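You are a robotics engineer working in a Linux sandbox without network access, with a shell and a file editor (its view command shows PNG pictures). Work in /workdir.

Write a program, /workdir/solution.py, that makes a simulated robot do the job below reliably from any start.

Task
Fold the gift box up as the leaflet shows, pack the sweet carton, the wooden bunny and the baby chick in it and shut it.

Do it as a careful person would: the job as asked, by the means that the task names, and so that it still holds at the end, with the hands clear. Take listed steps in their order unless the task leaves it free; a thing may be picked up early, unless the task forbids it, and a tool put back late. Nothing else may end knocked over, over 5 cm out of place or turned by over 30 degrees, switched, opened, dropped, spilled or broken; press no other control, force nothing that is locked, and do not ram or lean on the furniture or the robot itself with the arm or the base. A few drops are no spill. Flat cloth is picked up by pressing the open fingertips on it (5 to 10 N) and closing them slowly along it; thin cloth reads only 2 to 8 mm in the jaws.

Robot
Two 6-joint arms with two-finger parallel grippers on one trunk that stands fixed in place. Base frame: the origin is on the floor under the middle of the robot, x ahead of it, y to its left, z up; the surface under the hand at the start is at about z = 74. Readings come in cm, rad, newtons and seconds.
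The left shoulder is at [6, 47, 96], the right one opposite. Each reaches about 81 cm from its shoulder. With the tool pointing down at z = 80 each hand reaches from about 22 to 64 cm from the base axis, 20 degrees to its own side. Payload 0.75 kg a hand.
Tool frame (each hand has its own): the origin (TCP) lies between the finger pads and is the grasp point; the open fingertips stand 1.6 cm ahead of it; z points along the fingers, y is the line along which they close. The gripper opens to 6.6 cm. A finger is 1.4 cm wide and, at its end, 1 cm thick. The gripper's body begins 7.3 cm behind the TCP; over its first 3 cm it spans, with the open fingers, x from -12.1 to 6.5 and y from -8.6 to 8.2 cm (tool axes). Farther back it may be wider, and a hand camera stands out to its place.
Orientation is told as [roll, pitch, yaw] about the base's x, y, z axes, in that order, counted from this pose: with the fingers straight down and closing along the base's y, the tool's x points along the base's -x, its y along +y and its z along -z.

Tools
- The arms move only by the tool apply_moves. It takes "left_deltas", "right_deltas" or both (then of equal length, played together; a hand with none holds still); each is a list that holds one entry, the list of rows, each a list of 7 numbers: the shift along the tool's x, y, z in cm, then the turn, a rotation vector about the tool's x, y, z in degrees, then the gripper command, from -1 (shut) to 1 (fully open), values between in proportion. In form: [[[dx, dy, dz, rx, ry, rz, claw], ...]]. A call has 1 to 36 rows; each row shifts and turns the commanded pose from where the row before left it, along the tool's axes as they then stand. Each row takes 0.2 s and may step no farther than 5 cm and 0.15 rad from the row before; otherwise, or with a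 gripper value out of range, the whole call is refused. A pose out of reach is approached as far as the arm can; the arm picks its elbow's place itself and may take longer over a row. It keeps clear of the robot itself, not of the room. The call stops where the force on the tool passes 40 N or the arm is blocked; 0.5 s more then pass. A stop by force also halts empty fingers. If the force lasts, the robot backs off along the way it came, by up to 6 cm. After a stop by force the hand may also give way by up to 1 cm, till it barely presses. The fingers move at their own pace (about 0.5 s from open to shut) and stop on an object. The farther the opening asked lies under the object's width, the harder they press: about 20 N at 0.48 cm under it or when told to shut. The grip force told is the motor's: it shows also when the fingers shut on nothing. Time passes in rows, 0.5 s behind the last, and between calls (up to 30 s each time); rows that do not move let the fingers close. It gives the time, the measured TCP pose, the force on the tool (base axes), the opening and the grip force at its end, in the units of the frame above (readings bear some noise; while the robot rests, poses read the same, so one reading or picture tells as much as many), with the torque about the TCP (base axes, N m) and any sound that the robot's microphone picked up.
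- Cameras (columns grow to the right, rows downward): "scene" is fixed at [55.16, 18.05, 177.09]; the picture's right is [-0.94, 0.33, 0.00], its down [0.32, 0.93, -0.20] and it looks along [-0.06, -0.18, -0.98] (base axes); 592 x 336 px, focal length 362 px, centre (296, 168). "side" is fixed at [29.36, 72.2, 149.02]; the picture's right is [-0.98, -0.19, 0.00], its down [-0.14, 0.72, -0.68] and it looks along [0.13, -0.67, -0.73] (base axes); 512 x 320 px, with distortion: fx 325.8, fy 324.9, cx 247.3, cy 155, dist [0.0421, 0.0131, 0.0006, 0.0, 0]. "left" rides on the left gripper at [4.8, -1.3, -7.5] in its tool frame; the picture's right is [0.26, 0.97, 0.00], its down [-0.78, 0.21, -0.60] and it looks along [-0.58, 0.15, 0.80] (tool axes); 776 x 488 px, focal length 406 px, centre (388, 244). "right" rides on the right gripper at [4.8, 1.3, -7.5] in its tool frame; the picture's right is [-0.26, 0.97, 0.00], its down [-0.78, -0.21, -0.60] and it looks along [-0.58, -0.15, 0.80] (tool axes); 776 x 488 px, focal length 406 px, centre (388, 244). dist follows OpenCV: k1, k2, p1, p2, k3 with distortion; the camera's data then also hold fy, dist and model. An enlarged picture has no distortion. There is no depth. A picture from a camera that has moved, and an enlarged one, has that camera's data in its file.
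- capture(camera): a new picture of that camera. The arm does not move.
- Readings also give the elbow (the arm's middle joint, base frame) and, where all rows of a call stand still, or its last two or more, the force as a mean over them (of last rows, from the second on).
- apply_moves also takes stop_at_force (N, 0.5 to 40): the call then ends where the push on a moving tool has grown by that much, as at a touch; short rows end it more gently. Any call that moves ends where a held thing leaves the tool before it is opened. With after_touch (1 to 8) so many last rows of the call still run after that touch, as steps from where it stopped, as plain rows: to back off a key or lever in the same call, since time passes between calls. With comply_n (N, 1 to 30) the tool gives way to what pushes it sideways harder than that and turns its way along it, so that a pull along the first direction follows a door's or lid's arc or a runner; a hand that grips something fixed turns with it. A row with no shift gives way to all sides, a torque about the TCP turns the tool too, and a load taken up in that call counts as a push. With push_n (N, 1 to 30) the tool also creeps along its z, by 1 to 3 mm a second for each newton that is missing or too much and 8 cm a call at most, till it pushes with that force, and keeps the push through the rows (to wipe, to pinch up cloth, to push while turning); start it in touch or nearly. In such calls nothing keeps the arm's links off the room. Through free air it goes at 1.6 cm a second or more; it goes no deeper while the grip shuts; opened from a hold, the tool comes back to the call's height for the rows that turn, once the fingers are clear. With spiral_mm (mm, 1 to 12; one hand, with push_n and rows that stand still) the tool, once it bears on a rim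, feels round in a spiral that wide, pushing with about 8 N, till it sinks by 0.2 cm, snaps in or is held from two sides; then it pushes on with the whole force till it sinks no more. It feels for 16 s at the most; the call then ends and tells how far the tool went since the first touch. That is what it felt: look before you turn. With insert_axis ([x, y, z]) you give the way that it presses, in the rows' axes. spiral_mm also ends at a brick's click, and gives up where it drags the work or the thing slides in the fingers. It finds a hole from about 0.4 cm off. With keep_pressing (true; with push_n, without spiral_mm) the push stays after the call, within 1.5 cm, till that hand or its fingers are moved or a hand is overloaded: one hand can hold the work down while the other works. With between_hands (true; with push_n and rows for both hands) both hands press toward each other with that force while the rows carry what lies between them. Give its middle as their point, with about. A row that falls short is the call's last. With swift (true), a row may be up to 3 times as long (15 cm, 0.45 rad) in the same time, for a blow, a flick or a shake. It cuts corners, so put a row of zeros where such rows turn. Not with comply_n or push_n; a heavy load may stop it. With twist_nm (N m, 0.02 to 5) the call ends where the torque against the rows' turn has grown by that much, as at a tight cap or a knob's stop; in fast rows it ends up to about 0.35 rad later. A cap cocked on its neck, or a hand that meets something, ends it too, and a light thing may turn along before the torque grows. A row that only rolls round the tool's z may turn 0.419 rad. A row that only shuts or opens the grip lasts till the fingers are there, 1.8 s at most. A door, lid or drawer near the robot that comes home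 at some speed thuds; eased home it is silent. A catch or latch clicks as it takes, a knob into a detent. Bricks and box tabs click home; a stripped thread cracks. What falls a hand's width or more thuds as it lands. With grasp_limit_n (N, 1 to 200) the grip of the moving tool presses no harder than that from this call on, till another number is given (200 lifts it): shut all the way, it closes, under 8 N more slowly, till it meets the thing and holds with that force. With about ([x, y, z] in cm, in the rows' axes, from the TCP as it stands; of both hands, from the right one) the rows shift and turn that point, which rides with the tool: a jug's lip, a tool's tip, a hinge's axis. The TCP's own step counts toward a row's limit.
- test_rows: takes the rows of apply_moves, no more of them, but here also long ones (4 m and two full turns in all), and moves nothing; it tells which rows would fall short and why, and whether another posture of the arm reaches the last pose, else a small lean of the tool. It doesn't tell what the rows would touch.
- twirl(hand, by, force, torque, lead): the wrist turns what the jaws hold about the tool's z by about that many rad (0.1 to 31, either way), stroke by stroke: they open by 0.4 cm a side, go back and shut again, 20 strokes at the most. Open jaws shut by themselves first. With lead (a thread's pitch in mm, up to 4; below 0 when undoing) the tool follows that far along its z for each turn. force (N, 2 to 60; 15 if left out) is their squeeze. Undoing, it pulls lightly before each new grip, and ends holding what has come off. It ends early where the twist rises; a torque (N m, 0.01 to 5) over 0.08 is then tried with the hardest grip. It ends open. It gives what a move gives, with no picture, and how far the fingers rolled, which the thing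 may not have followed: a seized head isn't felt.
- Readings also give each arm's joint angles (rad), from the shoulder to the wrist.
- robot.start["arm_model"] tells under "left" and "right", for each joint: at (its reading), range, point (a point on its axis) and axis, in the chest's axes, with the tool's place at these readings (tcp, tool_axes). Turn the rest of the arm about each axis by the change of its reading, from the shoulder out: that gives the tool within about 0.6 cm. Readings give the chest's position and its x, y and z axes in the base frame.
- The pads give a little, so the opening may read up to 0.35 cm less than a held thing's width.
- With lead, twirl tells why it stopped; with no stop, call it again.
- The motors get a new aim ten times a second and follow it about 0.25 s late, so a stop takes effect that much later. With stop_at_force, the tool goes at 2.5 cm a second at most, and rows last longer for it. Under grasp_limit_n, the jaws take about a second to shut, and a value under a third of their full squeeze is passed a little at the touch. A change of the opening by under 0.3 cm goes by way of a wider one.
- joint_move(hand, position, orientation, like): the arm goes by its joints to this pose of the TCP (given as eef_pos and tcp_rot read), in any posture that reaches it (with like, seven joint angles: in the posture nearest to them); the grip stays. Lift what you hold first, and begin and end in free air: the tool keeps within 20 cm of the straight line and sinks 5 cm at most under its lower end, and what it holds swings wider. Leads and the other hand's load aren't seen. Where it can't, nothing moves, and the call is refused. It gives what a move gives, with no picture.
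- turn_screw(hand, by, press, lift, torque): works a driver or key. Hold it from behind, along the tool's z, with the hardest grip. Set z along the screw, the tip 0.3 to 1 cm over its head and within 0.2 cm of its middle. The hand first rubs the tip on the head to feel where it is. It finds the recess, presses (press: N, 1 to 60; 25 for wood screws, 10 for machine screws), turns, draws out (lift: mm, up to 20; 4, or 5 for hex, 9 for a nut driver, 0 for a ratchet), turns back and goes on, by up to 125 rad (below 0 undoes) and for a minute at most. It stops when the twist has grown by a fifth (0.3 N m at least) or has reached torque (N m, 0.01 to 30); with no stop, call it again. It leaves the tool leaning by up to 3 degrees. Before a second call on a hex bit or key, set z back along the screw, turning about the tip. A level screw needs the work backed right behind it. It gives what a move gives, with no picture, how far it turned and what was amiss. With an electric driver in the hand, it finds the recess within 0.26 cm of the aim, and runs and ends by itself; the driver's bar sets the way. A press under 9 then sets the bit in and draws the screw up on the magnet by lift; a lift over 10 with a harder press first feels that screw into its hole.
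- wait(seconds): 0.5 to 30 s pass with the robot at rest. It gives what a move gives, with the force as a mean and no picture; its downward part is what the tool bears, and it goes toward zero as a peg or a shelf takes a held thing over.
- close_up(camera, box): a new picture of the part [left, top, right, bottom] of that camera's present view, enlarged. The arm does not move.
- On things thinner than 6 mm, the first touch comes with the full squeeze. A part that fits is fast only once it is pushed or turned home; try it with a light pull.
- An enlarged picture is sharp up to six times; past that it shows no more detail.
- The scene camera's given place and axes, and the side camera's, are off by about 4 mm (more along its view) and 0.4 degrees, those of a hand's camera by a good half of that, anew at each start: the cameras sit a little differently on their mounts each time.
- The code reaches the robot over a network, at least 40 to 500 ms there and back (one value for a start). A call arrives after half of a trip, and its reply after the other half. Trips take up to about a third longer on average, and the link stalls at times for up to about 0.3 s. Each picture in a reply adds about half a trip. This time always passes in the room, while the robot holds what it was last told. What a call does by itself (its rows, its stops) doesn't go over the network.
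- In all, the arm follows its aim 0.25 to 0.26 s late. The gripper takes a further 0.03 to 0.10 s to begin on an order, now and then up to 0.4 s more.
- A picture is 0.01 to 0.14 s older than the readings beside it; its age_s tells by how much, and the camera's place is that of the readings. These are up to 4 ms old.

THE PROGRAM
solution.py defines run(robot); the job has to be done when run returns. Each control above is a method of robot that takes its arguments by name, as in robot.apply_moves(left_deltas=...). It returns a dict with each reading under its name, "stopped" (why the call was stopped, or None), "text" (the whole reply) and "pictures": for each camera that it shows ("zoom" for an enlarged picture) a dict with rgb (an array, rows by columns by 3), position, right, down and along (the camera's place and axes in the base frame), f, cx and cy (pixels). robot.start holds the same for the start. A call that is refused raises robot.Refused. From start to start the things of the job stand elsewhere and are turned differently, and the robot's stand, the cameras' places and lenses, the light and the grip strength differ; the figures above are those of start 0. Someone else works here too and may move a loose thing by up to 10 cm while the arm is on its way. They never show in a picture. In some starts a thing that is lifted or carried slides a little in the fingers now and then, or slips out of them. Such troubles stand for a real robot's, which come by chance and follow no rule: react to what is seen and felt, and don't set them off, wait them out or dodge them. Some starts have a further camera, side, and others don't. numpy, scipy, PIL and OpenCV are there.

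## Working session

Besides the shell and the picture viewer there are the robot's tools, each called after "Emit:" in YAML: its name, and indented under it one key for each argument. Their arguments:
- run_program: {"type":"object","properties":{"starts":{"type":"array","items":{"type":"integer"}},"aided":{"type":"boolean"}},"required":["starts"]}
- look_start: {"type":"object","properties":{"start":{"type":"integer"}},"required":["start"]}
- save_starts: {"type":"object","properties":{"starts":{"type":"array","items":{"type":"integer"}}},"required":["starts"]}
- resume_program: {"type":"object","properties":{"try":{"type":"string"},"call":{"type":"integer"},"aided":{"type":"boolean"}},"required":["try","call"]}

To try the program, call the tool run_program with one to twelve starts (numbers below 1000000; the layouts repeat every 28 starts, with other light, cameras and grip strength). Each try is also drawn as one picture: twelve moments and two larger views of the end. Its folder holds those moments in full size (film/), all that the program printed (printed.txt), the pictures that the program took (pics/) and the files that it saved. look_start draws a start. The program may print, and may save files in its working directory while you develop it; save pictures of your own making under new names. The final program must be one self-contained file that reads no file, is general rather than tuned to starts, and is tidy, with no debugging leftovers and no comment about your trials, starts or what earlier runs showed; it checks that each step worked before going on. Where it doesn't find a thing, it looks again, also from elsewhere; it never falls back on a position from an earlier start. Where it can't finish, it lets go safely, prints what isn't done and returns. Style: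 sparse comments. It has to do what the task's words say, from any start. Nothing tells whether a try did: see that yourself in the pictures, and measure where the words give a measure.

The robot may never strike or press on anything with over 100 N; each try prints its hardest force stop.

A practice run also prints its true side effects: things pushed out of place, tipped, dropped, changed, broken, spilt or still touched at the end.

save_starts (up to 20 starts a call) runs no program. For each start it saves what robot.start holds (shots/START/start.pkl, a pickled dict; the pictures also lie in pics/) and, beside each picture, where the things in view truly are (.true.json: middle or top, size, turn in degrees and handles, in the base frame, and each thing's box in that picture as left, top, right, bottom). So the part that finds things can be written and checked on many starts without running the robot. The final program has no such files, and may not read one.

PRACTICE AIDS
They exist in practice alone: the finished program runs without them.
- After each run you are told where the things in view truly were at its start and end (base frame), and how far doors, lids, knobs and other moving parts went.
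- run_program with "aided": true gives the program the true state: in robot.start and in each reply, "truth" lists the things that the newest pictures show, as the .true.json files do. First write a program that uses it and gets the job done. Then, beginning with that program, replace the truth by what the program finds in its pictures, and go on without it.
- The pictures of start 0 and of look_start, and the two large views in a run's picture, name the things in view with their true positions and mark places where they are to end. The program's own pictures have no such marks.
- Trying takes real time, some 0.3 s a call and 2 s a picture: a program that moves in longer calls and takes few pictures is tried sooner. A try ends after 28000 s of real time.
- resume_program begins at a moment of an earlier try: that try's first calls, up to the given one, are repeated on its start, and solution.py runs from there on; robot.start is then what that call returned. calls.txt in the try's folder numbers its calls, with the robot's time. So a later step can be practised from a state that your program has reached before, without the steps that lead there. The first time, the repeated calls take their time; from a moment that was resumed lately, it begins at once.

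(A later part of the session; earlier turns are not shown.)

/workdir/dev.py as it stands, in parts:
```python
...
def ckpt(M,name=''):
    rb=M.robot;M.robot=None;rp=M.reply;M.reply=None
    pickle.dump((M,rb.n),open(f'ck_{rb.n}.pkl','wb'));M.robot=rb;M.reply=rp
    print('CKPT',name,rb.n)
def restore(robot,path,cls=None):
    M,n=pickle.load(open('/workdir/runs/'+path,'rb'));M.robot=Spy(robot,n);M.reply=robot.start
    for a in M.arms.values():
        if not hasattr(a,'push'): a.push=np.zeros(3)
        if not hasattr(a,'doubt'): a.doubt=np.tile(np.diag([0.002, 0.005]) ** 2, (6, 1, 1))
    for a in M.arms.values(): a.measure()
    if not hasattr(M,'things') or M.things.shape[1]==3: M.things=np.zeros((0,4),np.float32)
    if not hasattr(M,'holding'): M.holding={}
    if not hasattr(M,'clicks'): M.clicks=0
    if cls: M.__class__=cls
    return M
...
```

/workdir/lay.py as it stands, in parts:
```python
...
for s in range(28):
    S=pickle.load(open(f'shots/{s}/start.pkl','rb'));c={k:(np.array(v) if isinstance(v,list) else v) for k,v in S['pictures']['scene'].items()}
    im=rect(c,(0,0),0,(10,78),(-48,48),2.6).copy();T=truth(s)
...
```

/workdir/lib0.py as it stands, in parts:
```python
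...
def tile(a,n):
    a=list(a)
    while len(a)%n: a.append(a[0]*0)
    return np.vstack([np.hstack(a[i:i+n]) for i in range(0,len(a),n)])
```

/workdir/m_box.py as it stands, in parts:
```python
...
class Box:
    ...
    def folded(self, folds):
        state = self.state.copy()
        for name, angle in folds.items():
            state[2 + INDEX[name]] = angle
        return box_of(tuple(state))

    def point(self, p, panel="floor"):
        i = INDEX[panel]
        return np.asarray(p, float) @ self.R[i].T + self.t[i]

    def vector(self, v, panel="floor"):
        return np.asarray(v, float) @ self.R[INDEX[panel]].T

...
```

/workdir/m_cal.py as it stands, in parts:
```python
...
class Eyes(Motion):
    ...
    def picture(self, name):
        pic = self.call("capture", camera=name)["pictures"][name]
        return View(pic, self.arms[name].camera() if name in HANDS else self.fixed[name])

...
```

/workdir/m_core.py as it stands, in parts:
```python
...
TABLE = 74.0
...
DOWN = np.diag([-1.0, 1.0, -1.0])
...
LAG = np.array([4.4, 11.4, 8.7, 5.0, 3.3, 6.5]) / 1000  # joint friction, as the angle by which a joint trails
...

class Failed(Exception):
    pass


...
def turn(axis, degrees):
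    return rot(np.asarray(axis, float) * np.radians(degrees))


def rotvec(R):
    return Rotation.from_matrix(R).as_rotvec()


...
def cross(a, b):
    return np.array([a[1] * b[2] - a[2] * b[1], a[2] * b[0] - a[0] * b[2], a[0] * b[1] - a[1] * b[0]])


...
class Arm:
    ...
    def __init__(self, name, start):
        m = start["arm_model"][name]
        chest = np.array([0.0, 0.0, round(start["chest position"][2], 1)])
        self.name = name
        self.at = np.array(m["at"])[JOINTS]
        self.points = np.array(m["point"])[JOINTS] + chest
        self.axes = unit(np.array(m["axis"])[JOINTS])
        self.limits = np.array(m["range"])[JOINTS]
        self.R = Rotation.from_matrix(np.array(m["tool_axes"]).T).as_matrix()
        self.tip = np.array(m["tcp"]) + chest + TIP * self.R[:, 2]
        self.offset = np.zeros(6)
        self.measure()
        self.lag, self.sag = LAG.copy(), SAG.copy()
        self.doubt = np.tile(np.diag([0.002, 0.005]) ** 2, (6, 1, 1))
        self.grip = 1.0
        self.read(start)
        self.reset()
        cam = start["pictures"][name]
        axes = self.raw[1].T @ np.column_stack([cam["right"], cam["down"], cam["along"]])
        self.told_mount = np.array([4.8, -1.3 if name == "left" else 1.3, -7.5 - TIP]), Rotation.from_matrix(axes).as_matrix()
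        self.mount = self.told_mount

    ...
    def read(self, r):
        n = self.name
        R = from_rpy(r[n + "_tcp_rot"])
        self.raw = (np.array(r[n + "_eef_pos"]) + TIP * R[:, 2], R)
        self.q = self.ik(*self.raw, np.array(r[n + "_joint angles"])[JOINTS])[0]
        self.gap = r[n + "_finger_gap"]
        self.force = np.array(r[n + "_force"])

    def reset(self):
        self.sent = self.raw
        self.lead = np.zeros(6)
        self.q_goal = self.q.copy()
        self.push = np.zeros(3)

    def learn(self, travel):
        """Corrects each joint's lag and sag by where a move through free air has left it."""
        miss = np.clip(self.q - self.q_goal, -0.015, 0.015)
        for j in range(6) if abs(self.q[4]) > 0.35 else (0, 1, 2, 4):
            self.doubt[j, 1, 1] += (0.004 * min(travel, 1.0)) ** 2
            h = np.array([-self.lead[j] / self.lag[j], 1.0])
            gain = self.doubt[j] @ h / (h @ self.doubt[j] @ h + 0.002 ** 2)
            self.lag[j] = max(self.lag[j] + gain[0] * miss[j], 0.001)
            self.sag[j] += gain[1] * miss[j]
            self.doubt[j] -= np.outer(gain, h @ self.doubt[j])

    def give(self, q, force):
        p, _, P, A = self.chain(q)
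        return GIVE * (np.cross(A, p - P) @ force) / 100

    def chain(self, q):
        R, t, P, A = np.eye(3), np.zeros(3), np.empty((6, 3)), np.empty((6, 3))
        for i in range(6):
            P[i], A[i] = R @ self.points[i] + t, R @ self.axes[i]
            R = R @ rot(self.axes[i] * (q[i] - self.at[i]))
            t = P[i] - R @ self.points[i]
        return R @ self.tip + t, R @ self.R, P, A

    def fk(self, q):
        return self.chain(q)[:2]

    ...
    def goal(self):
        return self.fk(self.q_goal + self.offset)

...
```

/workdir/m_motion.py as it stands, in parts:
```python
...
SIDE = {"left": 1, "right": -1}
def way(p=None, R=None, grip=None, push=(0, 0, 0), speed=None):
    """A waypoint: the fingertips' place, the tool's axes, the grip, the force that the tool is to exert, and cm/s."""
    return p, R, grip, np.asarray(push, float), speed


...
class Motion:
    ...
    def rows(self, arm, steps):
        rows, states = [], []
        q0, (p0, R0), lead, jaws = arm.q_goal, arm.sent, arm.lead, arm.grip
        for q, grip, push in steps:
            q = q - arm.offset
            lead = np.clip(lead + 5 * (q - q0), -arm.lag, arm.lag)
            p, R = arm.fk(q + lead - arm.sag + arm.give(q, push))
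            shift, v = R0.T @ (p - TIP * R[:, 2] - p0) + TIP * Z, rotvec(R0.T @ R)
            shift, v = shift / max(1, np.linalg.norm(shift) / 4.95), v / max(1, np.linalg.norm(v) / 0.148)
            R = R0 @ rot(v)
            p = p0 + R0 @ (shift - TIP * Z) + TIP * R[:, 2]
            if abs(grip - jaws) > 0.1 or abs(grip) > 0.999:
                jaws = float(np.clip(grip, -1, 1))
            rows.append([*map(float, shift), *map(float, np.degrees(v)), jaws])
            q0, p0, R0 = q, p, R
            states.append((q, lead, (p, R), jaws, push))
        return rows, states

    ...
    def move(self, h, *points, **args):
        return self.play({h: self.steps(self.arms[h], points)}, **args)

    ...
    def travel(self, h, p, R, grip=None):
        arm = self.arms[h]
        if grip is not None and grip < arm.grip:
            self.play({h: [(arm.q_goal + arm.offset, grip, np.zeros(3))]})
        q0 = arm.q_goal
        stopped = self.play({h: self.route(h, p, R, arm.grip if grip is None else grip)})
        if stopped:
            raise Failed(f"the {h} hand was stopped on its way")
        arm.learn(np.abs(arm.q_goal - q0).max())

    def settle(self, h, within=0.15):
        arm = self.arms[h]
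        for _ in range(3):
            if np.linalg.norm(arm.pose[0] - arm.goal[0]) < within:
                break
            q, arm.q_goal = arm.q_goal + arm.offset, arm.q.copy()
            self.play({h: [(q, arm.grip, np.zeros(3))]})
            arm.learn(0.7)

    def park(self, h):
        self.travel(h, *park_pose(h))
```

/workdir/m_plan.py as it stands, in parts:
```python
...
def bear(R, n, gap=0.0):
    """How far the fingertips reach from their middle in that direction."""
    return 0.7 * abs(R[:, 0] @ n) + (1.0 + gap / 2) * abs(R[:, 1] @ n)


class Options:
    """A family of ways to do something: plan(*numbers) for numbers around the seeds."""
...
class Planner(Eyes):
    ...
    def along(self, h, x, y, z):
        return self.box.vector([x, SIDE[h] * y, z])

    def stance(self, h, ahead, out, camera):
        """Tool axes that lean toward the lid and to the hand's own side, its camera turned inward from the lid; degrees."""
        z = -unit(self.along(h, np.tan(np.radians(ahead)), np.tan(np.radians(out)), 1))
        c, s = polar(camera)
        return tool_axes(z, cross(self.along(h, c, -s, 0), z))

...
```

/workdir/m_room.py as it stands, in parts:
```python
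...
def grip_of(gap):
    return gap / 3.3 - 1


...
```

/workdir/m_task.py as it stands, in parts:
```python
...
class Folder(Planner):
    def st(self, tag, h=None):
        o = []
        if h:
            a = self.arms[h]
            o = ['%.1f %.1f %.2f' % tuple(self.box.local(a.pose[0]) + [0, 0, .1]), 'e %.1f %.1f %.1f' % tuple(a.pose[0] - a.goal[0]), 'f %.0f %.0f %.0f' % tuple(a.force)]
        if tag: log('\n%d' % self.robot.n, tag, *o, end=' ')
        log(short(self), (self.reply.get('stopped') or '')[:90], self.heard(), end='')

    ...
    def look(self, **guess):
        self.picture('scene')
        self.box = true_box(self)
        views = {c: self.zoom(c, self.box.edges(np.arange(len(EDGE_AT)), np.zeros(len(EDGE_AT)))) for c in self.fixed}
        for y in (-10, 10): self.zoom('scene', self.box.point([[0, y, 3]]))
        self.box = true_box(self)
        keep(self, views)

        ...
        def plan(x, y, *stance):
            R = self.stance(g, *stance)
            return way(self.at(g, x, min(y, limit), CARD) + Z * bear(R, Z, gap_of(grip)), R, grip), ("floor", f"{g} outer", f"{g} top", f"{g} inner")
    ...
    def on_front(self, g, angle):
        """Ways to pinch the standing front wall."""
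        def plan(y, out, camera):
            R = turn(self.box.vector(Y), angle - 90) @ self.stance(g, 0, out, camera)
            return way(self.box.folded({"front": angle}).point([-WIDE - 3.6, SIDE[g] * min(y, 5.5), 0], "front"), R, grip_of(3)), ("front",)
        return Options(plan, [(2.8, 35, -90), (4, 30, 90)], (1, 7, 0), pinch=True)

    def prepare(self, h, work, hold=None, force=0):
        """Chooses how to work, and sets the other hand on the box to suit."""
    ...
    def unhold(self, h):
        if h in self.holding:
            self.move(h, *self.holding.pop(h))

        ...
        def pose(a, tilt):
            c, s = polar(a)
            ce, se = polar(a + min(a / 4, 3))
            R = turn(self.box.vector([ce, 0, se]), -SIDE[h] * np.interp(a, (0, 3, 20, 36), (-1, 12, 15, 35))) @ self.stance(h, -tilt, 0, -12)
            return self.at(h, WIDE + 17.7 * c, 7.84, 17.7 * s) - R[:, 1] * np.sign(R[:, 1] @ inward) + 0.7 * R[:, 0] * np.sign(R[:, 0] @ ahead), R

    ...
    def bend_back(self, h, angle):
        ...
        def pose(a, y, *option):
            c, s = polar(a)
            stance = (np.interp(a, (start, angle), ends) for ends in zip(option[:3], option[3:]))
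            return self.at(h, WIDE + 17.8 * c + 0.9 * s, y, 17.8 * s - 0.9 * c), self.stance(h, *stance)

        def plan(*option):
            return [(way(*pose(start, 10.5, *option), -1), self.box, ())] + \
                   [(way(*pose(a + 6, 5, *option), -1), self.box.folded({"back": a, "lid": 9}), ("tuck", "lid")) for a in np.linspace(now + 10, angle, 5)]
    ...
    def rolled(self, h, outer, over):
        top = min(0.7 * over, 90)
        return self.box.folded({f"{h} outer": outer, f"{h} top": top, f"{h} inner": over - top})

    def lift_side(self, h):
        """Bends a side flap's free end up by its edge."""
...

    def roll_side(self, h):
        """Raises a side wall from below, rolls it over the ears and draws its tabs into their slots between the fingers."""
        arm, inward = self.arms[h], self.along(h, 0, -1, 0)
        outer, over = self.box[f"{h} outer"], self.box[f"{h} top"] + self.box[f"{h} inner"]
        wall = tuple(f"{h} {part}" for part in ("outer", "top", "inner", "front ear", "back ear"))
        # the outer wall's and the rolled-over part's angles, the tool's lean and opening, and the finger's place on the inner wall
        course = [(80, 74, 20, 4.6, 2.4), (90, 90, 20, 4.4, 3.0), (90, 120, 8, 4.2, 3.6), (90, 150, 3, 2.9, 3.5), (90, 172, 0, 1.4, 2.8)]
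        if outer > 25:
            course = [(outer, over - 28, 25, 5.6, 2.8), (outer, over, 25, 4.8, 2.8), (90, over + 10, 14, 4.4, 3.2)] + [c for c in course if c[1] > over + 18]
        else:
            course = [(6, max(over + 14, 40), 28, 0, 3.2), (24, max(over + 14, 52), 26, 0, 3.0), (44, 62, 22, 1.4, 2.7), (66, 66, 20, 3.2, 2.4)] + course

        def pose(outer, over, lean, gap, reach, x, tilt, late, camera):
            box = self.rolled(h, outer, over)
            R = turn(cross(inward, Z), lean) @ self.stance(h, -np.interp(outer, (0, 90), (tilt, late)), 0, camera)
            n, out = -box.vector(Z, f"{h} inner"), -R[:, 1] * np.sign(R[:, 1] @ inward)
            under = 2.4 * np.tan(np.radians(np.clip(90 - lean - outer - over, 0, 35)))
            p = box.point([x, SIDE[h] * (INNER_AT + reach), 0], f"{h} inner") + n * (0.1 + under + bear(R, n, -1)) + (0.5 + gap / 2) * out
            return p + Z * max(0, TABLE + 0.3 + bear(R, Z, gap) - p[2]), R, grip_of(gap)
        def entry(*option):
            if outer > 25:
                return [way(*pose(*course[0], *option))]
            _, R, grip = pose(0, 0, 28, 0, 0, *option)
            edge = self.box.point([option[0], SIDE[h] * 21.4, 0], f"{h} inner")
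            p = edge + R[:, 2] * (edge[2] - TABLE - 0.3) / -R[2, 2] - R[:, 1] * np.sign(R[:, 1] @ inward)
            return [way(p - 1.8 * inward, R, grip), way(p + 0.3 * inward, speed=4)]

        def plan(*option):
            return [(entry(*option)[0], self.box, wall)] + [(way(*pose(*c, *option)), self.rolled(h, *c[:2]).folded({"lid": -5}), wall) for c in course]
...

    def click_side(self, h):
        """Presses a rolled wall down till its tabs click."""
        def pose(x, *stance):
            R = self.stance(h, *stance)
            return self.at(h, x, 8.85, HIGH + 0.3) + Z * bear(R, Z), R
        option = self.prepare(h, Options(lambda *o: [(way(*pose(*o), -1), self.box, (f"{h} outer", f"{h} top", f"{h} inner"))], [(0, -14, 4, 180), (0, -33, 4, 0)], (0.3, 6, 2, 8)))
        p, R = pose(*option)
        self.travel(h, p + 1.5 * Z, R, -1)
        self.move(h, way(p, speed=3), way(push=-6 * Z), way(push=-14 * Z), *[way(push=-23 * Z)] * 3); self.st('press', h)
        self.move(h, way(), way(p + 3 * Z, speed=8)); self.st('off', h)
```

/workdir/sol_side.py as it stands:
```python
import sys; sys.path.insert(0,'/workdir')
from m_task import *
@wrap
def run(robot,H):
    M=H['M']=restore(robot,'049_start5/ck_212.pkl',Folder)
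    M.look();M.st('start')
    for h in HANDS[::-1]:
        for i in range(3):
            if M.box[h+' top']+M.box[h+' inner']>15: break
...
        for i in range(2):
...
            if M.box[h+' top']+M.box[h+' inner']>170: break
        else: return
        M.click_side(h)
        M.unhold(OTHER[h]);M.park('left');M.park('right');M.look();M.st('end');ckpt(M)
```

```bash
cd /workdir && cat > fr.py <<'E'
from m_task import *
import matplotlib; matplotlib.use('Agg')
E
python -c "import matplotlib" ; cat > fr.py <<'E'
from m_task import *
def grav(arm,q):
    p,R,P,A=arm.chain(q)
    pts=[(P[1]+P[2])/2,(P[2]+P[4])/2,P[4]+0.4*(p-P[4])]; m=[0.8,0.7,0.9]; first=[1,2,4]
    t=np.zeros(6)
    for c,mm,f in zip(pts,m,first):
        for j in range(6):
            if j<=f: t[j]+=np.cross(c-P[j],-Z*9.8*mm)@A[j]/100
    return t
def load(s):
    arms,moves,D=pickle.load(open(f'runs/055_start{s}/fric.pkl','rb'))
    out={}
    for h in HANDS:
        arm=arms[h];rows=[];prev=None
        for hh,(q,states,f,stop),kind in D:
            if hh!=h: continue
            if kind=='wait': rows[-1]['wait']=q;continue
            cmd=np.array([arm.ik(*st[2],st[0])[0] for st in states])
            rows.append(dict(q=q,cmd=cmd,goal=states[-1][0],lead=states[-1][1],kind=kind,prev=prev,g=grav(arm,q),f=f));prev=q
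        out[h]=(arm,rows)
    return out
if __name__=='__main__':
  for s in (5,3,17):
    for h,(arm,rows) in load(s).items():
        print(s,h,'wait creep',np.abs([r['wait']-r['q'] for r in rows if 'wait' in r]).mean(0).round(4)*1000)
        e=np.array([arm.fk(r['q'])[0]-arm.fk(r['goal'])[0] for r in rows]);print('  tip err rms',np.sqrt((e**2).mean(0)))
        for j in range(6):
            R=[r for r in rows if r['prev'] is not None and abs(r['q'][j]-r['prev'][j])>0.006 and abs(r['lead'][j])>0.99*LAG[j]]
            y=np.array([r['q'][j]-r['cmd'][-1,j] for r in R])*1000;sg=np.array([np.sign(r['lead'][j]) for r in R]);g=np.array([r['g'][j] for r in R])
            A=np.c_[-sg,np.ones(len(g))];x0=np.linalg.lstsq(A,y,rcond=None)[0];r0=(y-A@x0).std()
            A=np.c_[-sg,-sg*np.abs(g),g];x=np.linalg.lstsq(A,y,rcond=None)[0]
            print('   j',j,len(R),'const',x0,'%.1f'%r0,'| load',x,'%.1f'%(y-A@x).std(),'g',g.min().round(1),g.max().round(1))
E
python fr.py
```

```text
5 left wait creep [0.4 0.9 1.9 1.8 1.2 1.6]
  tip err rms [0.14 0.17 0.17]
   j 0 55 const [4.4 0.4] 1.9 | load [4.37 0.   0.  ] 1.9 g 0.0 0.0
   j 1 59 const [11.28  2.79] 4.8 | load [0.62 1.77 0.58] 3.4 g 3.6 8.3
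   j 2 65 const [8.26 2.63] 3.4 | load [-1.95  2.99  0.72] 3.4 g 2.9 3.8
   j 3 61 const [ 2.93 14.58] 12.5 | load [  4.03   1.41 -39.2 ] 13.9 g -0.4 0.2
   j 4 63 const [1.82 2.57] 5.0 | load [1.82 0.53 7.52] 5.2 g -0.1 0.4
   j 5 63 const [  4.01 -10.82] 12.1 | load [4.53 0.   0.  ] 12.1 g 0.0 0.0
5 right wait creep [0.4 1.1 2.2 2.  1.6 1.8]
  tip err rms [0.08 0.09 0.23]
   j 0 54 const [5.3  1.25] 1.5 | load [5.39 0.   0.  ] 1.5 g 0.0 0.0
   j 1 61 const [10.29  4.6 ] 6.3 | load [4.15 1.   0.92] 5.0 g 3.6 9.2
   j 2 66 const [ 6.68 -1.3 ] 4.6 | load [16.19 -2.78 -0.36] 4.5 g 2.8 3.9
   j 3 59 const [ 3.4  -3.08] 5.3 | load [ 2.45  4.34 10.8 ] 5.5 g -0.3 0.1
   j 4 64 const [1.95 3.93] 4.1 | load [ 1.15  3.78 23.  ] 4.2 g -0.1 0.4
   j 5 65 const [5.02 1.38] 4.9 | load [5.08 0.   0.  ] 4.9 g 0.0 0.0
3 left wait creep [0.7 1.2 2.9 2.8 2.6 2. ]
  tip err rms [0.16 0.13 0.18]
   j 0 52 const [ 5.65 -1.65] 2.9 | load [5.84 0.   0.  ] 2.9 g 0.0 0.0
   j 1 59 const [10.24 -1.5 ] 5.0 | load [-0.04  1.69 -0.09] 4.5 g 3.6 8.3
   j 2 66 const [9.13 6.55] 3.2 | load [13.5 -1.3  1.9] 3.4 g 2.9 3.8
   j 3 61 const [ 4.95 18.88] 15.2 | load [  8.36  -9.35 -51.73] 16.6 g -0.4 0.2
   j 4 63 const [ 1.61 -0.07] 5.0 | load [ 0.84  5.42 -7.75] 4.6 g -0.1 0.3
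   j 5 63 const [  4.65 -15.67] 14.8 | load [4.9 0.  0. ] 14.8 g 0.0 0.0
3 right wait creep [0.5 1.5 2.2 1.4 1.2 1.3]
  tip err rms [0.13 0.16 0.44]
   j 0 55 const [4.08 1.84] 2.4 | load [4.18 0.   0.  ] 2.4 g 0.0 0.0
   j 1 60 const [10.3   8.49] 6.7 | load [1.82 1.4  1.52] 4.5 g 3.6 9.2
   j 2 66 const [ 8.34 -0.97] 4.0 | load [-0.26  2.54 -0.38] 3.9 g 2.8 3.9
   j 3 59 const [  3.   -15.14] 4.5 | load [ 0.21  9.92 53.69] 8.7 g -0.3 0.1
   j 4 62 const [2.39 2.99] 4.9 | load [ 1.08  7.91 19.29] 4.8 g -0.1 0.4
   j 5 64 const [5.08 7.26] 5.5 | load [5.76 0.   0.  ] 5.6 g 0.0 0.0
17 left wait creep [0.9 1.3 2.8 2.8 2.2 3. ]
  tip err rms [0.13 0.13 0.21]
   j 0 54 const [ 4.77 -2.57] 2.6 | load [5.05 0.   0.  ] 2.7 g 0.0 0.0
   j 1 59 const [10.55 -5.69] 5.0 | load [-2.13  2.09 -0.76] 4.9 g 3.6 8.3
   j 2 64 const [ 8.64 10.06] 4.2 | load [8.42 0.03 2.95] 4.0 g 2.9 3.8
   j 3 63 const [ 3.6 13.4] 13.4 | load [  5.85  -5.77 -47.91] 13.3 g -0.4 0.2
   j 4 66 const [ 2.82 -0.91] 5.6 | load [  4.77  -9.57 -12.1 ] 4.8 g -0.1 0.3
   j 5 63 const [  2.71 -14.1 ] 14.0 | load [3.39 0.   0.  ] 14.1 g 0.0 0.0
17 right wait creep [0.8 0.9 2.2 1.9 1.7 1.4]
  tip err rms [0.13 0.17 0.52]
   j 0 54 const [4.33 1.29] 1.8 | load [4.38 0.   0.  ] 1.8 g 0.0 0.0
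   j 1 62 const [10.88 10.34] 6.7 | load [4.1  1.13 1.77] 4.2 g 3.6 9.2
   j 2 66 const [ 9.23 -0.54] 4.0 | load [ 6.61  0.77 -0.19] 4.0 g 2.8 3.9
   j 3 58 const [  3.41 -15.3 ] 4.4 | load [ 0.96  7.5  59.83] 8.1 g -0.3 0.1
   j 4 62 const [2.21 2.85] 3.8 | load [ 2.24 -2.78 19.74] 3.7 g -0.1 0.4
   j 5 61 const [5.59 7.12] 4.7 | load [6.41 0.   0.  ] 4.8 g 0.0 0.0Traceback (most recent call last):
  File "<string>", line 1, in <module>
    import matplotlib
ModuleNotFoundError: No module named 'matplotlib'
```

```bash
cd /workdir && cat > fr2.py <<'E'
from fr import *
for s in (5,3,17):
    st=pickle.load(open(f'shots/{s}/start.pkl','rb'))
    for h,(arm,rows) in load(s).items():
        a0=Arm(h,st);p0,R0=a0.raw
        J=[]
        for r in rows:
            p,R,P,A=arm.chain(r['cmd'][-1]);Ji=np.linalg.inv(np.vstack([np.cross(A,p-P).T,A.T]))
            d=p-p0;T=np.eye(6);T[:3,3:]=-np.array([[0,-d[2],d[1]],[d[2],0,-d[0]],[-d[1],d[0],0]]);J.append(Ji@T)
        A=[];y=[];jj=[]
        for r,Jr in zip(rows,J):
            for j in range(6):
                if r['prev'] is not None and abs(r['q'][j]-r['prev'][j])>0.006 and abs(r['lead'][j])>0.99*LAG[j]:
                    sg=np.sign(r['lead'][j]);a=np.zeros(6+6+1+3);a[:6]=Jr[j]*[1000,1000,1000,1,1,1];a[6+j]=-sg
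                    if j==1:a[12]=-sg*(abs(r['g'][1])-6)
                    if j in(1,2,4):a[13+(1,2,4).index(j)]=r['g'][j]
                    A.append(a);y.append((r['q'][j]-r['cmd'][-1,j])*1000);jj.append(j)
        A=np.array(A);y=np.array(y);jj=np.array(jj);x=np.linalg.lstsq(A,y,rcond=None)[0];res=y-A@x
        print(s,h,'start rot->DOWN',(rotvec(DOWN@R0.T)*1000).round(0),'fit rot',x[3:6].round(0),'shift',x[:3].round(2))
        print('    lag',x[6:12].round(1),'lag1/Nm %.2f'%x[12],'sag/Nm',x[13:].round(2),'res',np.array([res[jj==j].std() for j in range(6)]).round(1))
E
python fr2.py
```

```text
5 left start rot->DOWN [-20. -10.   4.] fit rot [-22. -11.  -2.] shift [-0.   -0.08  0.97]
    lag [ 4.5 11.5  8.4  2.8  1.8  5. ] lag1/Nm 1.47 sag/Nm [2.46 3.7  8.07] res [1.7 2.1 3.4 6.3 3.9 6.6]
5 right start rot->DOWN [ 12. -15.  -3.] fit rot [ 13. -18.   1.] shift [0.16 0.17 0.83]
    lag [ 5.3 11.   8.1  3.7  2.7  5. ] lag1/Nm 1.49 sag/Nm [2.63 3.29 8.19] res [1.6 2.  2.7 3.6 3.2 4. ]
3 left start rot->DOWN [-23. -10.   5.] fit rot [-24. -10.  -3.] shift [ 0.04 -0.22  1.26]
    lag [ 6.  10.5  9.2  4.9  1.8  6.2] lag1/Nm 1.37 sag/Nm [ 2.49  3.35 -2.15] res [2.1 2.5 3.1 5.9 3.3 6.2]
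3 right start rot->DOWN [  5. -19.  -3.] fit rot [  2. -20.   1.] shift [0.04 0.04 0.71]
    lag [ 4.2 11.1  8.8  3.2  2.5  5. ] lag1/Nm 1.66 sag/Nm [ 3.03  1.65 15.44] res [2.3 2.4 4.1 3.4 4.2 4.6]
17 left start rot->DOWN [-17. -14.   5.] fit rot [-19. -12.  -3.] shift [-0.08  0.06  1.1 ]
    lag [ 5.2 11.   8.4  3.8  2.8  4.8] lag1/Nm 1.71 sag/Nm [2.25 2.41 1.97] res [2.1 2.6 3.6 5.6 3.6 6.7]
17 right start rot->DOWN [  3. -19.  -2.] fit rot [ -0. -18.   2.] shift [0.04 0.04 0.62]
    lag [ 4.4 11.5  9.6  3.3  2.5  5.1] lag1/Nm 1.40 sag/Nm [3.02 2.15 3.  ] res [1.9 2.5 4.2 3.6 3.5 4. ]
```

```bash
cd /workdir && cat > fr3.py <<'E'
from fr import *
A=[];y=[];jj=[];k=0;P0=[]
def loads(arm,q):
    p,R,P,A=arm.chain(q)
    c=np.array([(P[1]+P[2])/2*0+P[2],P[4],p])
    return np.array([[np.cross(x-P[j],-Z)@A[j] for x in c] for j in range(6)])
for s in (5,3,17):
    st=pickle.load(open(f'shots/{s}/start.pkl','rb'))
    for h,(arm,rows) in load(s).items():
        a0=Arm(h,st);p0,R0=a0.raw;w=rotvec(DOWN@R0.T)*1000;P0.append((p0,w))
        for r in rows:
            p,R,P,Ax=arm.chain(r['cmd'][-1]);Ji=np.linalg.inv(np.vstack([np.cross(Ax,p-P).T,Ax.T]))
            known=Ji@np.r_[np.cross(w,p-p0),w]
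            for j in range(6):
                if r['prev'] is not None and abs(r['q'][j]-r['prev'][j])>0.006 and abs(r['lead'][j])>0.99*LAG[j] and abs(r['q'][4])>.4:
                    sg=np.sign(r['lead'][j]);a=np.zeros(11+18);a[11+3*k:14+3*k]=Ji[j,:3]*1000;a[j]=-sg
                    if j==1:a[6]=-sg*(abs(r['g'][1]))
                    if j in(1,2,3,4):a[7+(1,2,3,4).index(j)]=r['g'][j]
                    A.append(a);y.append((r['q'][j]-r['cmd'][-1,j])*1000-known[j]);jj.append(j)
        k+=1
A=np.array(A);y=np.array(y);jj=np.array(jj);x=np.linalg.lstsq(A,y,rcond=None)[0];res=y-A@x
print('lag',x[:6],'per Nm',x[6],'sag',x[7:11],'res',np.array([res[jj==j].std() for j in range(6)]))
for (p0,w),sh in zip(P0,x[11:].reshape(-1,3)): print(p0,w.round(0),sh,p0+sh+TIP*Z)
E
python fr3.py
```

```text
lag [4.76 2.79 8.82 3.57 2.28 5.65] per Nm 1.401612738959993 sag [ 2.9   2.01 10.19  8.04] res [2.91 2.87 3.81 5.02 3.81 5.11]
[ 28.01   7.15 104.34] [-20. -10.   4.] [0.14 0.13 0.9 ] [ 28.15   7.28 106.84]
[ 36.8  -19.59  97.32] [ 12. -15.  -3.] [0.14 0.05 0.76] [ 36.94 -19.54  99.68]
[28.73 -1.68 92.55] [-23. -10.   5.] [ 0.3  -0.02  1.23] [29.03 -1.71 95.38]
[ 42.24 -37.71 102.4 ] [  5. -19.  -3.] [ 0.03 -0.03  0.69] [ 42.27 -37.74 104.69]
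[35.26  0.85 99.19] [-17. -14.   5.] [0.24 0.34 1.04] [ 35.5    1.19 101.83]
[ 38.41 -41.35 105.5 ] [  3. -19.  -2.] [ 0.01 -0.04  0.61] [ 38.42 -41.39 107.71]
```

```bash
cd /workdir
python - <<'E'
s=open('m_core.py').read()
a=s.index("LAG = ");b=s.index("class Failed")
s=s[:a]+'''LAG = np.array([4.8, 2.8, 8.8, 3.6, 2.3, 5.6]) / 1000  # joint friction, as the angle by which a joint trails
LAG_LOADED = np.array([0.0, 1.4, 0.0, 0.0, 0.0, 0.0]) / 1000  # this and the next two: rad for each N m
GIVE = np.array([12.0, 3.5, 5.0, 40.0, 9.0, 40.0]) / 1000
SAG = np.array([0.0, 2.9, 2.0, 10.0, 8.0, 0.0]) / 1000


'''+s[b:]
s=s.replace("""        self.lag, self.sag = LAG.copy(), SAG.copy()
        self.doubt = np.tile(np.diag([0.002, 0.005]) ** 2, (6, 1, 1))
""","")
s=s.replace("""        self.reset()
        cam =""","""        self.reset()
        self.sent, self.lessons = (self.raw[0] + [0.15, 0.05, 0.9], DOWN), 0
        cam =""")
a=s.index("    def learn(");b=s.index("    def chain(")
s=s[:a]+'''    def learn(self):
        """Corrects the reckoning of the commanded pose by where a move through free air has left the arm."""
        self.lessons += 1
        miss = np.clip(self.pose[0] - self.goal[0], -0.5, 0.5)
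        self.sent = (self.sent[0] + miss * max(1 / (self.lessons + 1), 0.15), self.sent[1])

    def slack(self, q, force):
        """How far each joint trails its command, and how far it gives way under the arm's weight and that force."""
        p, _, P, A = self.chain(q)
        masses = np.array([(P[1] + P[2]) / 2, (P[2] + P[4]) / 2, 0.6 * P[4] + 0.4 * p])
        borne = np.array([7.8, 6.9, 8.8]) * (np.arange(6)[:, None] <= [1, 2, 4])
        lever = borne @ masses - borne.sum(1)[:, None] * P
        weight = (lever[:, 0] * A[:, 1] - lever[:, 1] * A[:, 0]) / 100
        return LAG + LAG_LOADED * np.abs(weight), SAG * weight - GIVE * (np.cross(A, p - P) @ force) / 100

'''+s[b:]
open('m_core.py','w').write(s)
s=open('m_motion.py').read()
s=s.replace("""            lead = np.clip(lead + 5 * (q - q0), -arm.lag, arm.lag)
            p, R = arm.fk(q + lead - arm.sag + arm.give(q, push))
""","""            lag, sag = arm.slack(q, push)
            lead = np.clip(lead + 5 * (q - q0), -lag, lag)
            p, R = arm.fk(q + lead - sag)
""")
s=s.replace("""        q0 = arm.q_goal
        stopped""","""        stopped""").replace("arm.learn(np.abs(arm.q_goal - q0).max())","arm.learn()").replace("arm.learn(0.7)","arm.learn()")
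open('m_motion.py','w').write(s)
s=open('dev.py').read()
s=s.replace("""        if not hasattr(a,'doubt'): a.doubt=np.tile(np.diag([0.002, 0.005]) ** 2, (6, 1, 1))
""","""        if not hasattr(a,'lessons'):
            a.lessons=0;a.sent=a.fk(a.q+a.lead-a.slack(a.q,a.push)[1]);a.q_goal=a.q.copy()
""")
open('dev.py','w').write(s)
s=open('m_task.py').read()
a=s.index("            _, R, grip = pose(0, 0, 28");b=s.index("        def plan(*option):\n            return [(entry")
s=s[:a]+'''            _, R, grip = pose(0, 0, 28, 0, 0, *option)
            edges = [self.rolled(h, 0, over + a).point([option[0], SIDE[h] * 21.4, 0], f"{h} inner") for a in (0, 10, 22)]
            under = R[:, 2] * min(edges[0][2] - TABLE - 0.65, 1.6) / -R[2, 2] - R[:, 1] * np.sign(R[:, 1] @ inward) + 0.3 * inward
            return [way(edges[0] + under - 1.8 * inward, R, grip)] + [way(edge + under, speed=4) for edge in edges]

'''+s[b:]
s=s.replace("[(6, max(over + 14, 40), 28, 0, 3.2), (24, max(over + 14, 52), 26, 0, 3.0),","[(10, over + 28, 28, 0, 3.6), (24, max(over + 28, 54), 26, 0, 3.0),")
s=s.replace("(44, 62, 22, 1.4, 2.7)","(44, 63, 22, 1.4, 2.7)")
open('m_task.py','w').write(s)
E
python - <<'E'
import sys;sys.path.insert(0,'/workdir')
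from fr import *
arm,rows=load(5)['right']
for r in rows[:3]: print(arm.slack(r['q'],np.zeros(3))[1]*1000, SAG*1000*r['g'])
E
cp sol_side.py solution.py; python fake.py | grep -v clr
```

```text
[ 0.   17.02  6.74 -1.91  1.48  0.  ] [ 0.   17.02  6.74 -1.91  1.48  0.  ]
[ 0.   17.41  6.76 -2.02  1.36  0.  ] [ 0.   17.41  6.76 -2.03  1.37  0.  ]
[ 0.   17.4   6.75 -1.92  1.29  0.  ] [ 0.   17.4   6.75 -1.92  1.3   0.  ]
   chose right [ 0.8  0.  31.   0. ] room 1.2 score -0.0
 g 0.04   chose right [  0. -33.   4.   0.] room 1.7 score 0.0
CKPT  227
   chose left [ -0.1   0.    2.2  34.6 -90. ] room 1.2 score -0.0
   chose left [-0.4 -3.6 22.   0. ] room 0.1 score -2.5
        |||||| S0.21|1.1tuck|0.8tuck|0.9tuck
 g 0.14   chose left [  0. -33.   4.   0.] room 1.7 score 0.0
CKPT  252
CKPT end 252
time [93.50000000000003]
```

Emit:
resume_program:
  try: "049_start5"
  call: 212
  aided: true

```text
start 5: the program ran to its end; ended at 583 s after 87 calls; force stops 0; side effects: gift box front is still touched; gift box left inner is still touched; picture: runs/056_start5/film.png
truly, at the start (base frame, cm): gift box middle [34.9, 8.1, 74.1], turned -87.0 degrees; sweet carton middle [54.2, -16.2, 75.5], turned -12.0 degrees; gift box inside top [35.3, 8.1, 74.2], turned -87.0 degrees; wooden bunny middle [52.9, -24.3, 75.3], turned -102.0 degrees; baby chick middle [50.8, -32.0, 76.1], turned -12.0 degrees; gift box right inner wall middle [35.8, -10.4, 74.1], turned to 0.0 degrees (shut 90.0, open 0.0); gift box right wall top middle [35.6, -7.2, 74.1], turned to 0.0 degrees (shut 90.0, open 0.0); gift box right outer wall middle [35.5, -4.0, 74.1], turned to -0.0 degrees (shut 90.0, open 0.0); gift tray middle [52.5, -24.0, 74.5], turned -12.0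 degrees; gift box right back ear middle [43.6, -2.7, 74.1], turned to 0.0 degrees (shut 90.0, open 0.0); gift box right front ear middle [27.2, -3.5, 74.1], turned to -0.0 degrees (shut 90.0, open 0.0); gift box front wall middle [26.6, 7.7, 74.1], turned to 0.0 degrees (shut 90.0, open 0.0); gift box right lid wing middle [52.1, -1.6, 74.1], turned to 0.0 degrees (shut 90.0, open 0.0); gift box left front ear middle [26.2, 18.9, 74.1], turned to -0.0 degrees (shut 90.0, open 0.0); gift box left outer wall middle [34.3, 20.2, 74.1], turned to -0.0 degrees (shut 90.0, open 0.0); gift box back wall middle [43.2, 8.5, 74.1], turned to -0.0 degrees (shut 90.0, open 0.0)
truly, at the end (base frame, cm): gift box middle [42.3, 8.6, 74.1], turned -98.0 degrees; sweet carton middle [54.2, -16.2, 75.5], turned -12.0 degrees; gift box inside top [42.7, 8.6, 74.2], turned -98.0 degrees; wooden bunny middle [52.9, -24.3, 75.3], turned -102.0 degrees; baby chick middle [50.8, -32.0, 76.1], turned -12.0 degrees; gift box front wall middle [37.0, 9.4, 77.1], turned to 90.5 degrees (shut 90.0, open 0.0); gift box left inner wall middle [43.5, 17.4, 80.9], turned to 88.4 degrees (shut 90.0, open 0.0); gift box left wall top middle [43.8, 20.2, 79.8], turned to 10.5 degrees (shut 90.0, open 0.0); gift box left front ear middle [40.5, 17.9, 76.9], turned to 88.4 degrees (shut 90.0, open 0.0); gift box right front ear middle [38.2, 0.3, 76.9], turned to 89.5 degrees (shut 90.0, open 0.0); gift box left outer wall middle [43.7, 18.9, 76.9], turned to 65.6 degrees (shut 90.0, open 0.0); gift box left lid wing middle [48.2, 18.4, 85.5], turned to 0.0 degrees (shut 90.0, open 0.0); gift box right inner wall middle [41.2, 0.1, 77.2], turned to 91.1 degrees (shut 90.0, open 0.0); gift box right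 outer wall middle [41.1, -0.4, 77.2], turned to 89.6 degrees (shut 90.0, open 0.0); gift box left back ear middle [46.4, 17.1, 77.0], turned to 88.6 degrees (shut 90.0, open 0.0); gift box back wall middle [47.6, 7.9, 77.2], turned to 91.0 degrees (shut 90.0, open 0.0)
truly, parts that move: gift box right inner wall turns from 90 (shut) to 0 (open) degrees: 0 at the start, 0 to 107.8 on the way, 91.1 at the end; gift box right wall top turns from 90 (shut) to 0 (open) degrees: 0 at the start, 0 to 88.7 on the way, 88.2 at the end; gift box right outer wall turns from 90 (shut) to 0 (open) degrees: -0 at the start, -0 to 89.8 on the way, 89.6 at the end; gift box right back ear turns from 90 (shut) to 0 (open) degrees: 0 at the start, 0 to 90.8 on the way, 89.5 at the end; gift box right front ear turns from 90 (shut) to 0 (open) degrees: -0 at the start, -0 to 92.8 on the way, 89.5 at the end; gift box front wall turns from 90 (shut) to 0 (open) degrees: 0 at the start, 0 to 91.4 on the way, 90.5 at the end; gift box right lid wing turns from 90 (shut) to 0 (open) degrees: 0 at the start, 0 to 0.1 on the way, 0.1 at the end; gift box left front ear turns from 90 (shut) to 0 (open) degrees: -0 at the start, -0 to 90 on the way, 88.4 at the end
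CKPT  247
CKPT end 299
```

```bash
cd /workdir && ./lg
```

```text
/workdir/runs/056_start5

217 start Fr91 Ba85 Li5 LFE86 LBE82 RFE93 RT5 RI13 box(41.6 8.9 74.1 -6 t0)     chose right [ 0.8  0.  31.   0. ] room 1.2 score -0.0

219 entry 0.9 -20.1 2.33 e 0.1 -0.3 0.1 f -1 -2 -2 RBE91 RT14 RI27  RO86 RT62 RI58  
221 (90, 150) 0.9 -8.2 3.62 e 0.1 -0.0 0.3 f -2 -4 2 RO88 RT80 RI65    
223 (90, 172) 0.9 -8.7 3.60 e 0.1 0.0 0.2 f -1 -3 2 RFE90 RT88 RI79  
225 pinch 0.8 -9.1 3.68 e -0.0 -0.3 0.1 f 3 5 -4 RT72 RI108     g 0.58
227 slide 0.5 -9.1 2.07 e -0.4 -0.2 -0.6 f 3 0 7 RT87 RI94     g 0.67
229 off -1.5 -9.0 7.43 e -0.0 -0.2 -0.0 f 2 6 -2      g 2.48
235 look      chose right [  0. -33.   4.   0.] room 1.7 score 0.0

238 press 0.0 -9.1 6.73 e 0.0 -0.2 -0.0 f 2 0 28 RT89 RI91  heard: click, click
239 off 0.2 -9.0 9.84 e 0.2 -0.2 0.1 f 1 0 -2   
247 end      chose left [ -0.1   0.    2.2  34.6 -90. ] room 1.3 score -0.0

249 hold -5.0 -2.1 3.85 e 0.3 0.1 0.1 f -0 -1 12 box(42.0 8.8 74.1 -8 t0)  
252 down 0.4 23.7 0.24 e -0.0 -0.1 0.2 f -4 3 9   
253 met 0.4 22.1 0.24 e -0.0 -0.4 0.0 f 0 6 1   
254 caught 0.4 22.1 0.23 e 0.0 0.0 -0.0 f -2 7 2   
256 62 0.4 18.9 5.09 e 0.0 0.1 0.1 f -1 4 1 LT18 LI44  
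258 off 0.2 24.5 2.45 e -0.2 -0.1 -0.1 f -0 -1 2 LT5 LI23  
263 look      chose left [-0.1  0.8 22.1  0. ] room 0.4 score -1.6

265 entry 0.1 19.0 2.89 e 0.1 0.1 0.1 f 0 1 -3 LO4 LT11 LI34  LFE90 LBE90 LO90 LT18 LI101  
267 (90, 150) -0.1 7.9 3.45 e -0.0 -0.3 0.2 f -2 2 2 LI129    
269 (90, 172) -0.2 8.4 3.42 e -0.2 -0.4 0.0 f -1 1 -0 LT30 LI133  
271 pinch -0.2 8.8 3.38 e -0.1 -0.0 -0.2 f 3 -4 -7 LT52 LI127     g 0.58
273 slide -0.5 8.8 2.22 e -0.4 0.0 -0.5 f 2 -3 4 LT54 LI125     g 0.68
275 off -1.8 8.8 7.66 e -0.1 -0.0 -0.1 f 2 -2 -2 LBE84 LO60 LT28 LI76     g 2.48
281 look      chose left [ 0.2  0.2 23.2  0. ] room 0.5 score -1.1

283 entry -0.0 13.2 6.46 e -0.3 0.1 -0.2 f -0 -0 1 LFE88 LBE82 LO51 LI73  LBE128 LO77 LT30 LI84  
285 (90, 150) 1.4 7.5 5.61 e 1.1 -0.8 2.3 f -9 12 23 LO81 LT-2 LI114 box(42.5 8.5 74.1 -9 t0)    
287 (90, 172) 1.6 7.5 5.70 e 1.2 -1.4 2.3 f -5 6 19 LI112  
289 pinch 1.7 8.0 5.94 e 1.3 -1.0 2.3 f 3 -1 10 LBE121 LO78 LT8 LI105     g 3.91
291 slide 1.7 7.9 5.87 e 1.3 -1.1 3.2 f -8 7 34 LBE124     g 3.87
293 off -1.6 8.8 7.68 e -0.1 -0.0 -0.1 f 3 -3 -2 LBE89 LO66 LT10 LI89     g 2.5
299 look   
14:08:38
```

```bash
cd /workdir && python - <<'E'
s=open('m_task.py').read()
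a=s.index("    def roll_side(self, h):");b=s.index("    def click_side(")
s=s[:a]+'''    def on_side(self, h, box, lean, gap, reach, x, tilt):
        """The pose with the inner finger on the back of a side wall's free end, that far from its crease."""
        inward, inner = self.along(h, 0, -1, 0), f"{h} inner"
        R = turn(cross(inward, Z), lean) @ self.stance(h, -tilt, 0, 0)
        n, out = -box.vector(Z, inner), -R[:, 1] * np.sign(R[:, 1] @ inward)
        under = (5.8 - reach) * np.tan(np.radians(np.clip(90 - lean - box[f"{h} outer"] - self.over(h, box), 0, 35)))
        p = box.point([x, SIDE[h] * (INNER_AT + reach), 0], inner) + n * (0.1 + under + bear(R, n, -1)) + (0.5 + gap / 2) * out
        return p, R, grip_of(gap)

    def over(self, h, box=None):
        return sum((box or self.box)[f"{h} {part}"] for part in ("top", "inner"))

    def raise_side(self, h):
        """Gets under a side wall's lifted end and pushes the wall up against the ears."""
        inward, over = self.along(h, 0, -1, 0), self.over(h)
        wall = tuple(f"{h} {part}" for part in ("outer", "top", "inner", "front ear", "back ear"))
        boxes = [self.rolled(h, *a) for a in ((10, over + 28), (24, max(over + 28, 54)), (44, 63), (66, 68), (89, 80), (62, 62), (40, 36))]

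        def entry(x, tilt, late):
            R = self.on_side(h, self.box, 28, 0, 0, x, tilt)[1]
            edges = [self.rolled(h, 0, over + a).point([x, SIDE[h] * 21.4, 0], f"{h} inner") for a in (0, 10, 22)]
            under = R[:, 2] * min(edges[0][2] - TABLE - 0.65, 1.6) / -R[2, 2] - R[:, 1] * np.sign(R[:, 1] @ inward) + 0.3 * inward
            return [way(edges[0] + under - 1.8 * inward, R, -1)] + [way(edge + under, speed=4) for edge in edges]

        def course(x, tilt, late):
            return [way(*self.on_side(h, box, lean, 0, reach, x, np.interp(box[f"{h} outer"], (0, 90), (tilt, late))), speed=6)
                    for box, lean, reach in zip(boxes, (28, 26, 22, 20, 20, 20, 22), (3.6, 3, 2.8, 2.6, 2.6, 2.6, 2.6))]

        def plan(*option):
            return [(entry(*option)[0], self.box, wall)] + [(point, box, wall) for point, box in zip(course(*option), boxes)]
        option = self.prepare(h, Options(plan, [(0, 0, 28)], (0.4, 5, 4)), self.on_front(OTHER[h], 91), 8)
        self.travel(h, *entry(*option)[0][:3])
        self.move(h, *entry(*option), *course(*option)[:5], *[way()] * 15); self.picture(h); self.st('up', h)
        self.move(h, *course(*option)[5:]); self.st('off', h)

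    def roll_side(self, h):
        """Rolls a raised side wall over the ears and draws its tabs into their slots between the fingers."""
        arm, outer, over = self.arms[h], self.box[f"{h} outer"], self.over(h)
        wall = tuple(f"{h} {part}" for part in ("outer", "top", "inner", "front ear", "back ear"))
        # the outer wall's and the rolled-over part's angles, the tool's lean and opening, and the finger's place on the inner wall
        course = [(outer, over, 16, 3, 1.2), (outer + 4, over + 16, 16, 3, 1.2), (75, over + 18, 14, 3, 1.2), (91, over + 20, 12, 3, 1.3)]
        course += [c for c in [(90, 110, 8, 2.8, 1.6), (90, 135, 4, 2.4, 2.0), (90, 155, 2, 2, 2.4)] if c[1] > over + 25] + [(90, 170, 0, 1.5, 2.6), (90, 180, 0, 0.7, 2.5)]
        boxes = [self.box] + [self.rolled(h, *c[:2]).folded({"lid": -5}) for c in course[1:]]

        def path(x, tilt, late):
            poses = [self.on_side(h, box, *c[2:], x, np.interp(c[0], (50, 90), (tilt, late))) for box, c in zip(boxes, course)]
            return [(poses[0][0] - 2 * self.box.vector(Z, f"{h} inner"), *poses[0][1:])] + poses
        work = Options(lambda *o: [(way(*pose), box, wall) for pose, box in zip(path(*o), [self.box] + boxes)], [(0.8, 20, 31)], (0.3, 6, 2))
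        poses = path(*self.prepare(h, work, self.on_front(OTHER[h], 91), 8))
        def see(tag): self.st(tag, h); self.picture(h); self.st(''); log(' g', arm.gap, end='')
        self.travel(h, *poses[0])
        self.move(h, *[way(*pose, speed=5) for pose in poses[1:5]]); see('stop')
        for pose, c in zip(poses[5:-1], course[4:]):
            self.move(h, way(*pose, speed=2), way(), way()); see(str(c[1]))
        p, R, _ = poses[-1]
        self.move(h, way(p, R, -1), *[way()] * 5, grasp_limit_n=8); see('pinch')
        self.move(h, way(), way(p - 0.7 * Z, push=-11 * Z, speed=2), way(push=-11 * Z), grasp_limit_n=5); see('slide')
        self.move(h, way(grip=grip_of(2.5), push=-5 * Z), way(), way(p - 4.5 * R[:, 2], speed=8), grasp_limit_n=200); see('off')

'''+s[b:]
open('m_task.py','w').write(s)
E
cat > solution.py <<'E'
import sys; sys.path.insert(0,'/workdir')
from m_task import *
@wrap
def run(robot,H):
    M=H['M']=restore(robot,'056_start5/ck_247.pkl',Folder)
    M.look();M.st('start')
    for h in HANDS[:1]:
        for i in range(3):
            if M.over(h)>15: break
            M.lift_side(h);M.look(**{h+'_inner':20});M.st('look')
        M.raise_side(h);M.look(**{h+'_inner':35,h+'_top':15,h+'_outer':50});M.st('look');ckpt(M)
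        for i in range(2):
            M.roll_side(h);M.look(**{h+'_inner':90,h+'_top':90,h+'_outer':90});M.st('look')
            if M.over(h)>170: break
        else: return
        M.click_side(h)
        M.unhold(OTHER[h]);M.park('left');M.park('right');M.look();M.st('end');ckpt(M)
E
python fake.py | grep -v clr
```

```text
   chose left [ -0.1   0.    2.2  34.6 -90. ] room 1.3 score -0.0
   chose left [-0.3  2.  20.8] room 1.0 score -0.2
        |||||||
CKPT  261
   chose left [ 0.4 16.4 25.2] room 0.9 score -0.4
        |||||||||
 g 2.97   chose left [  0. -33.   4.   0.] room 1.7 score 0.0
CKPT  277
CKPT end 277
time [71.5]
```

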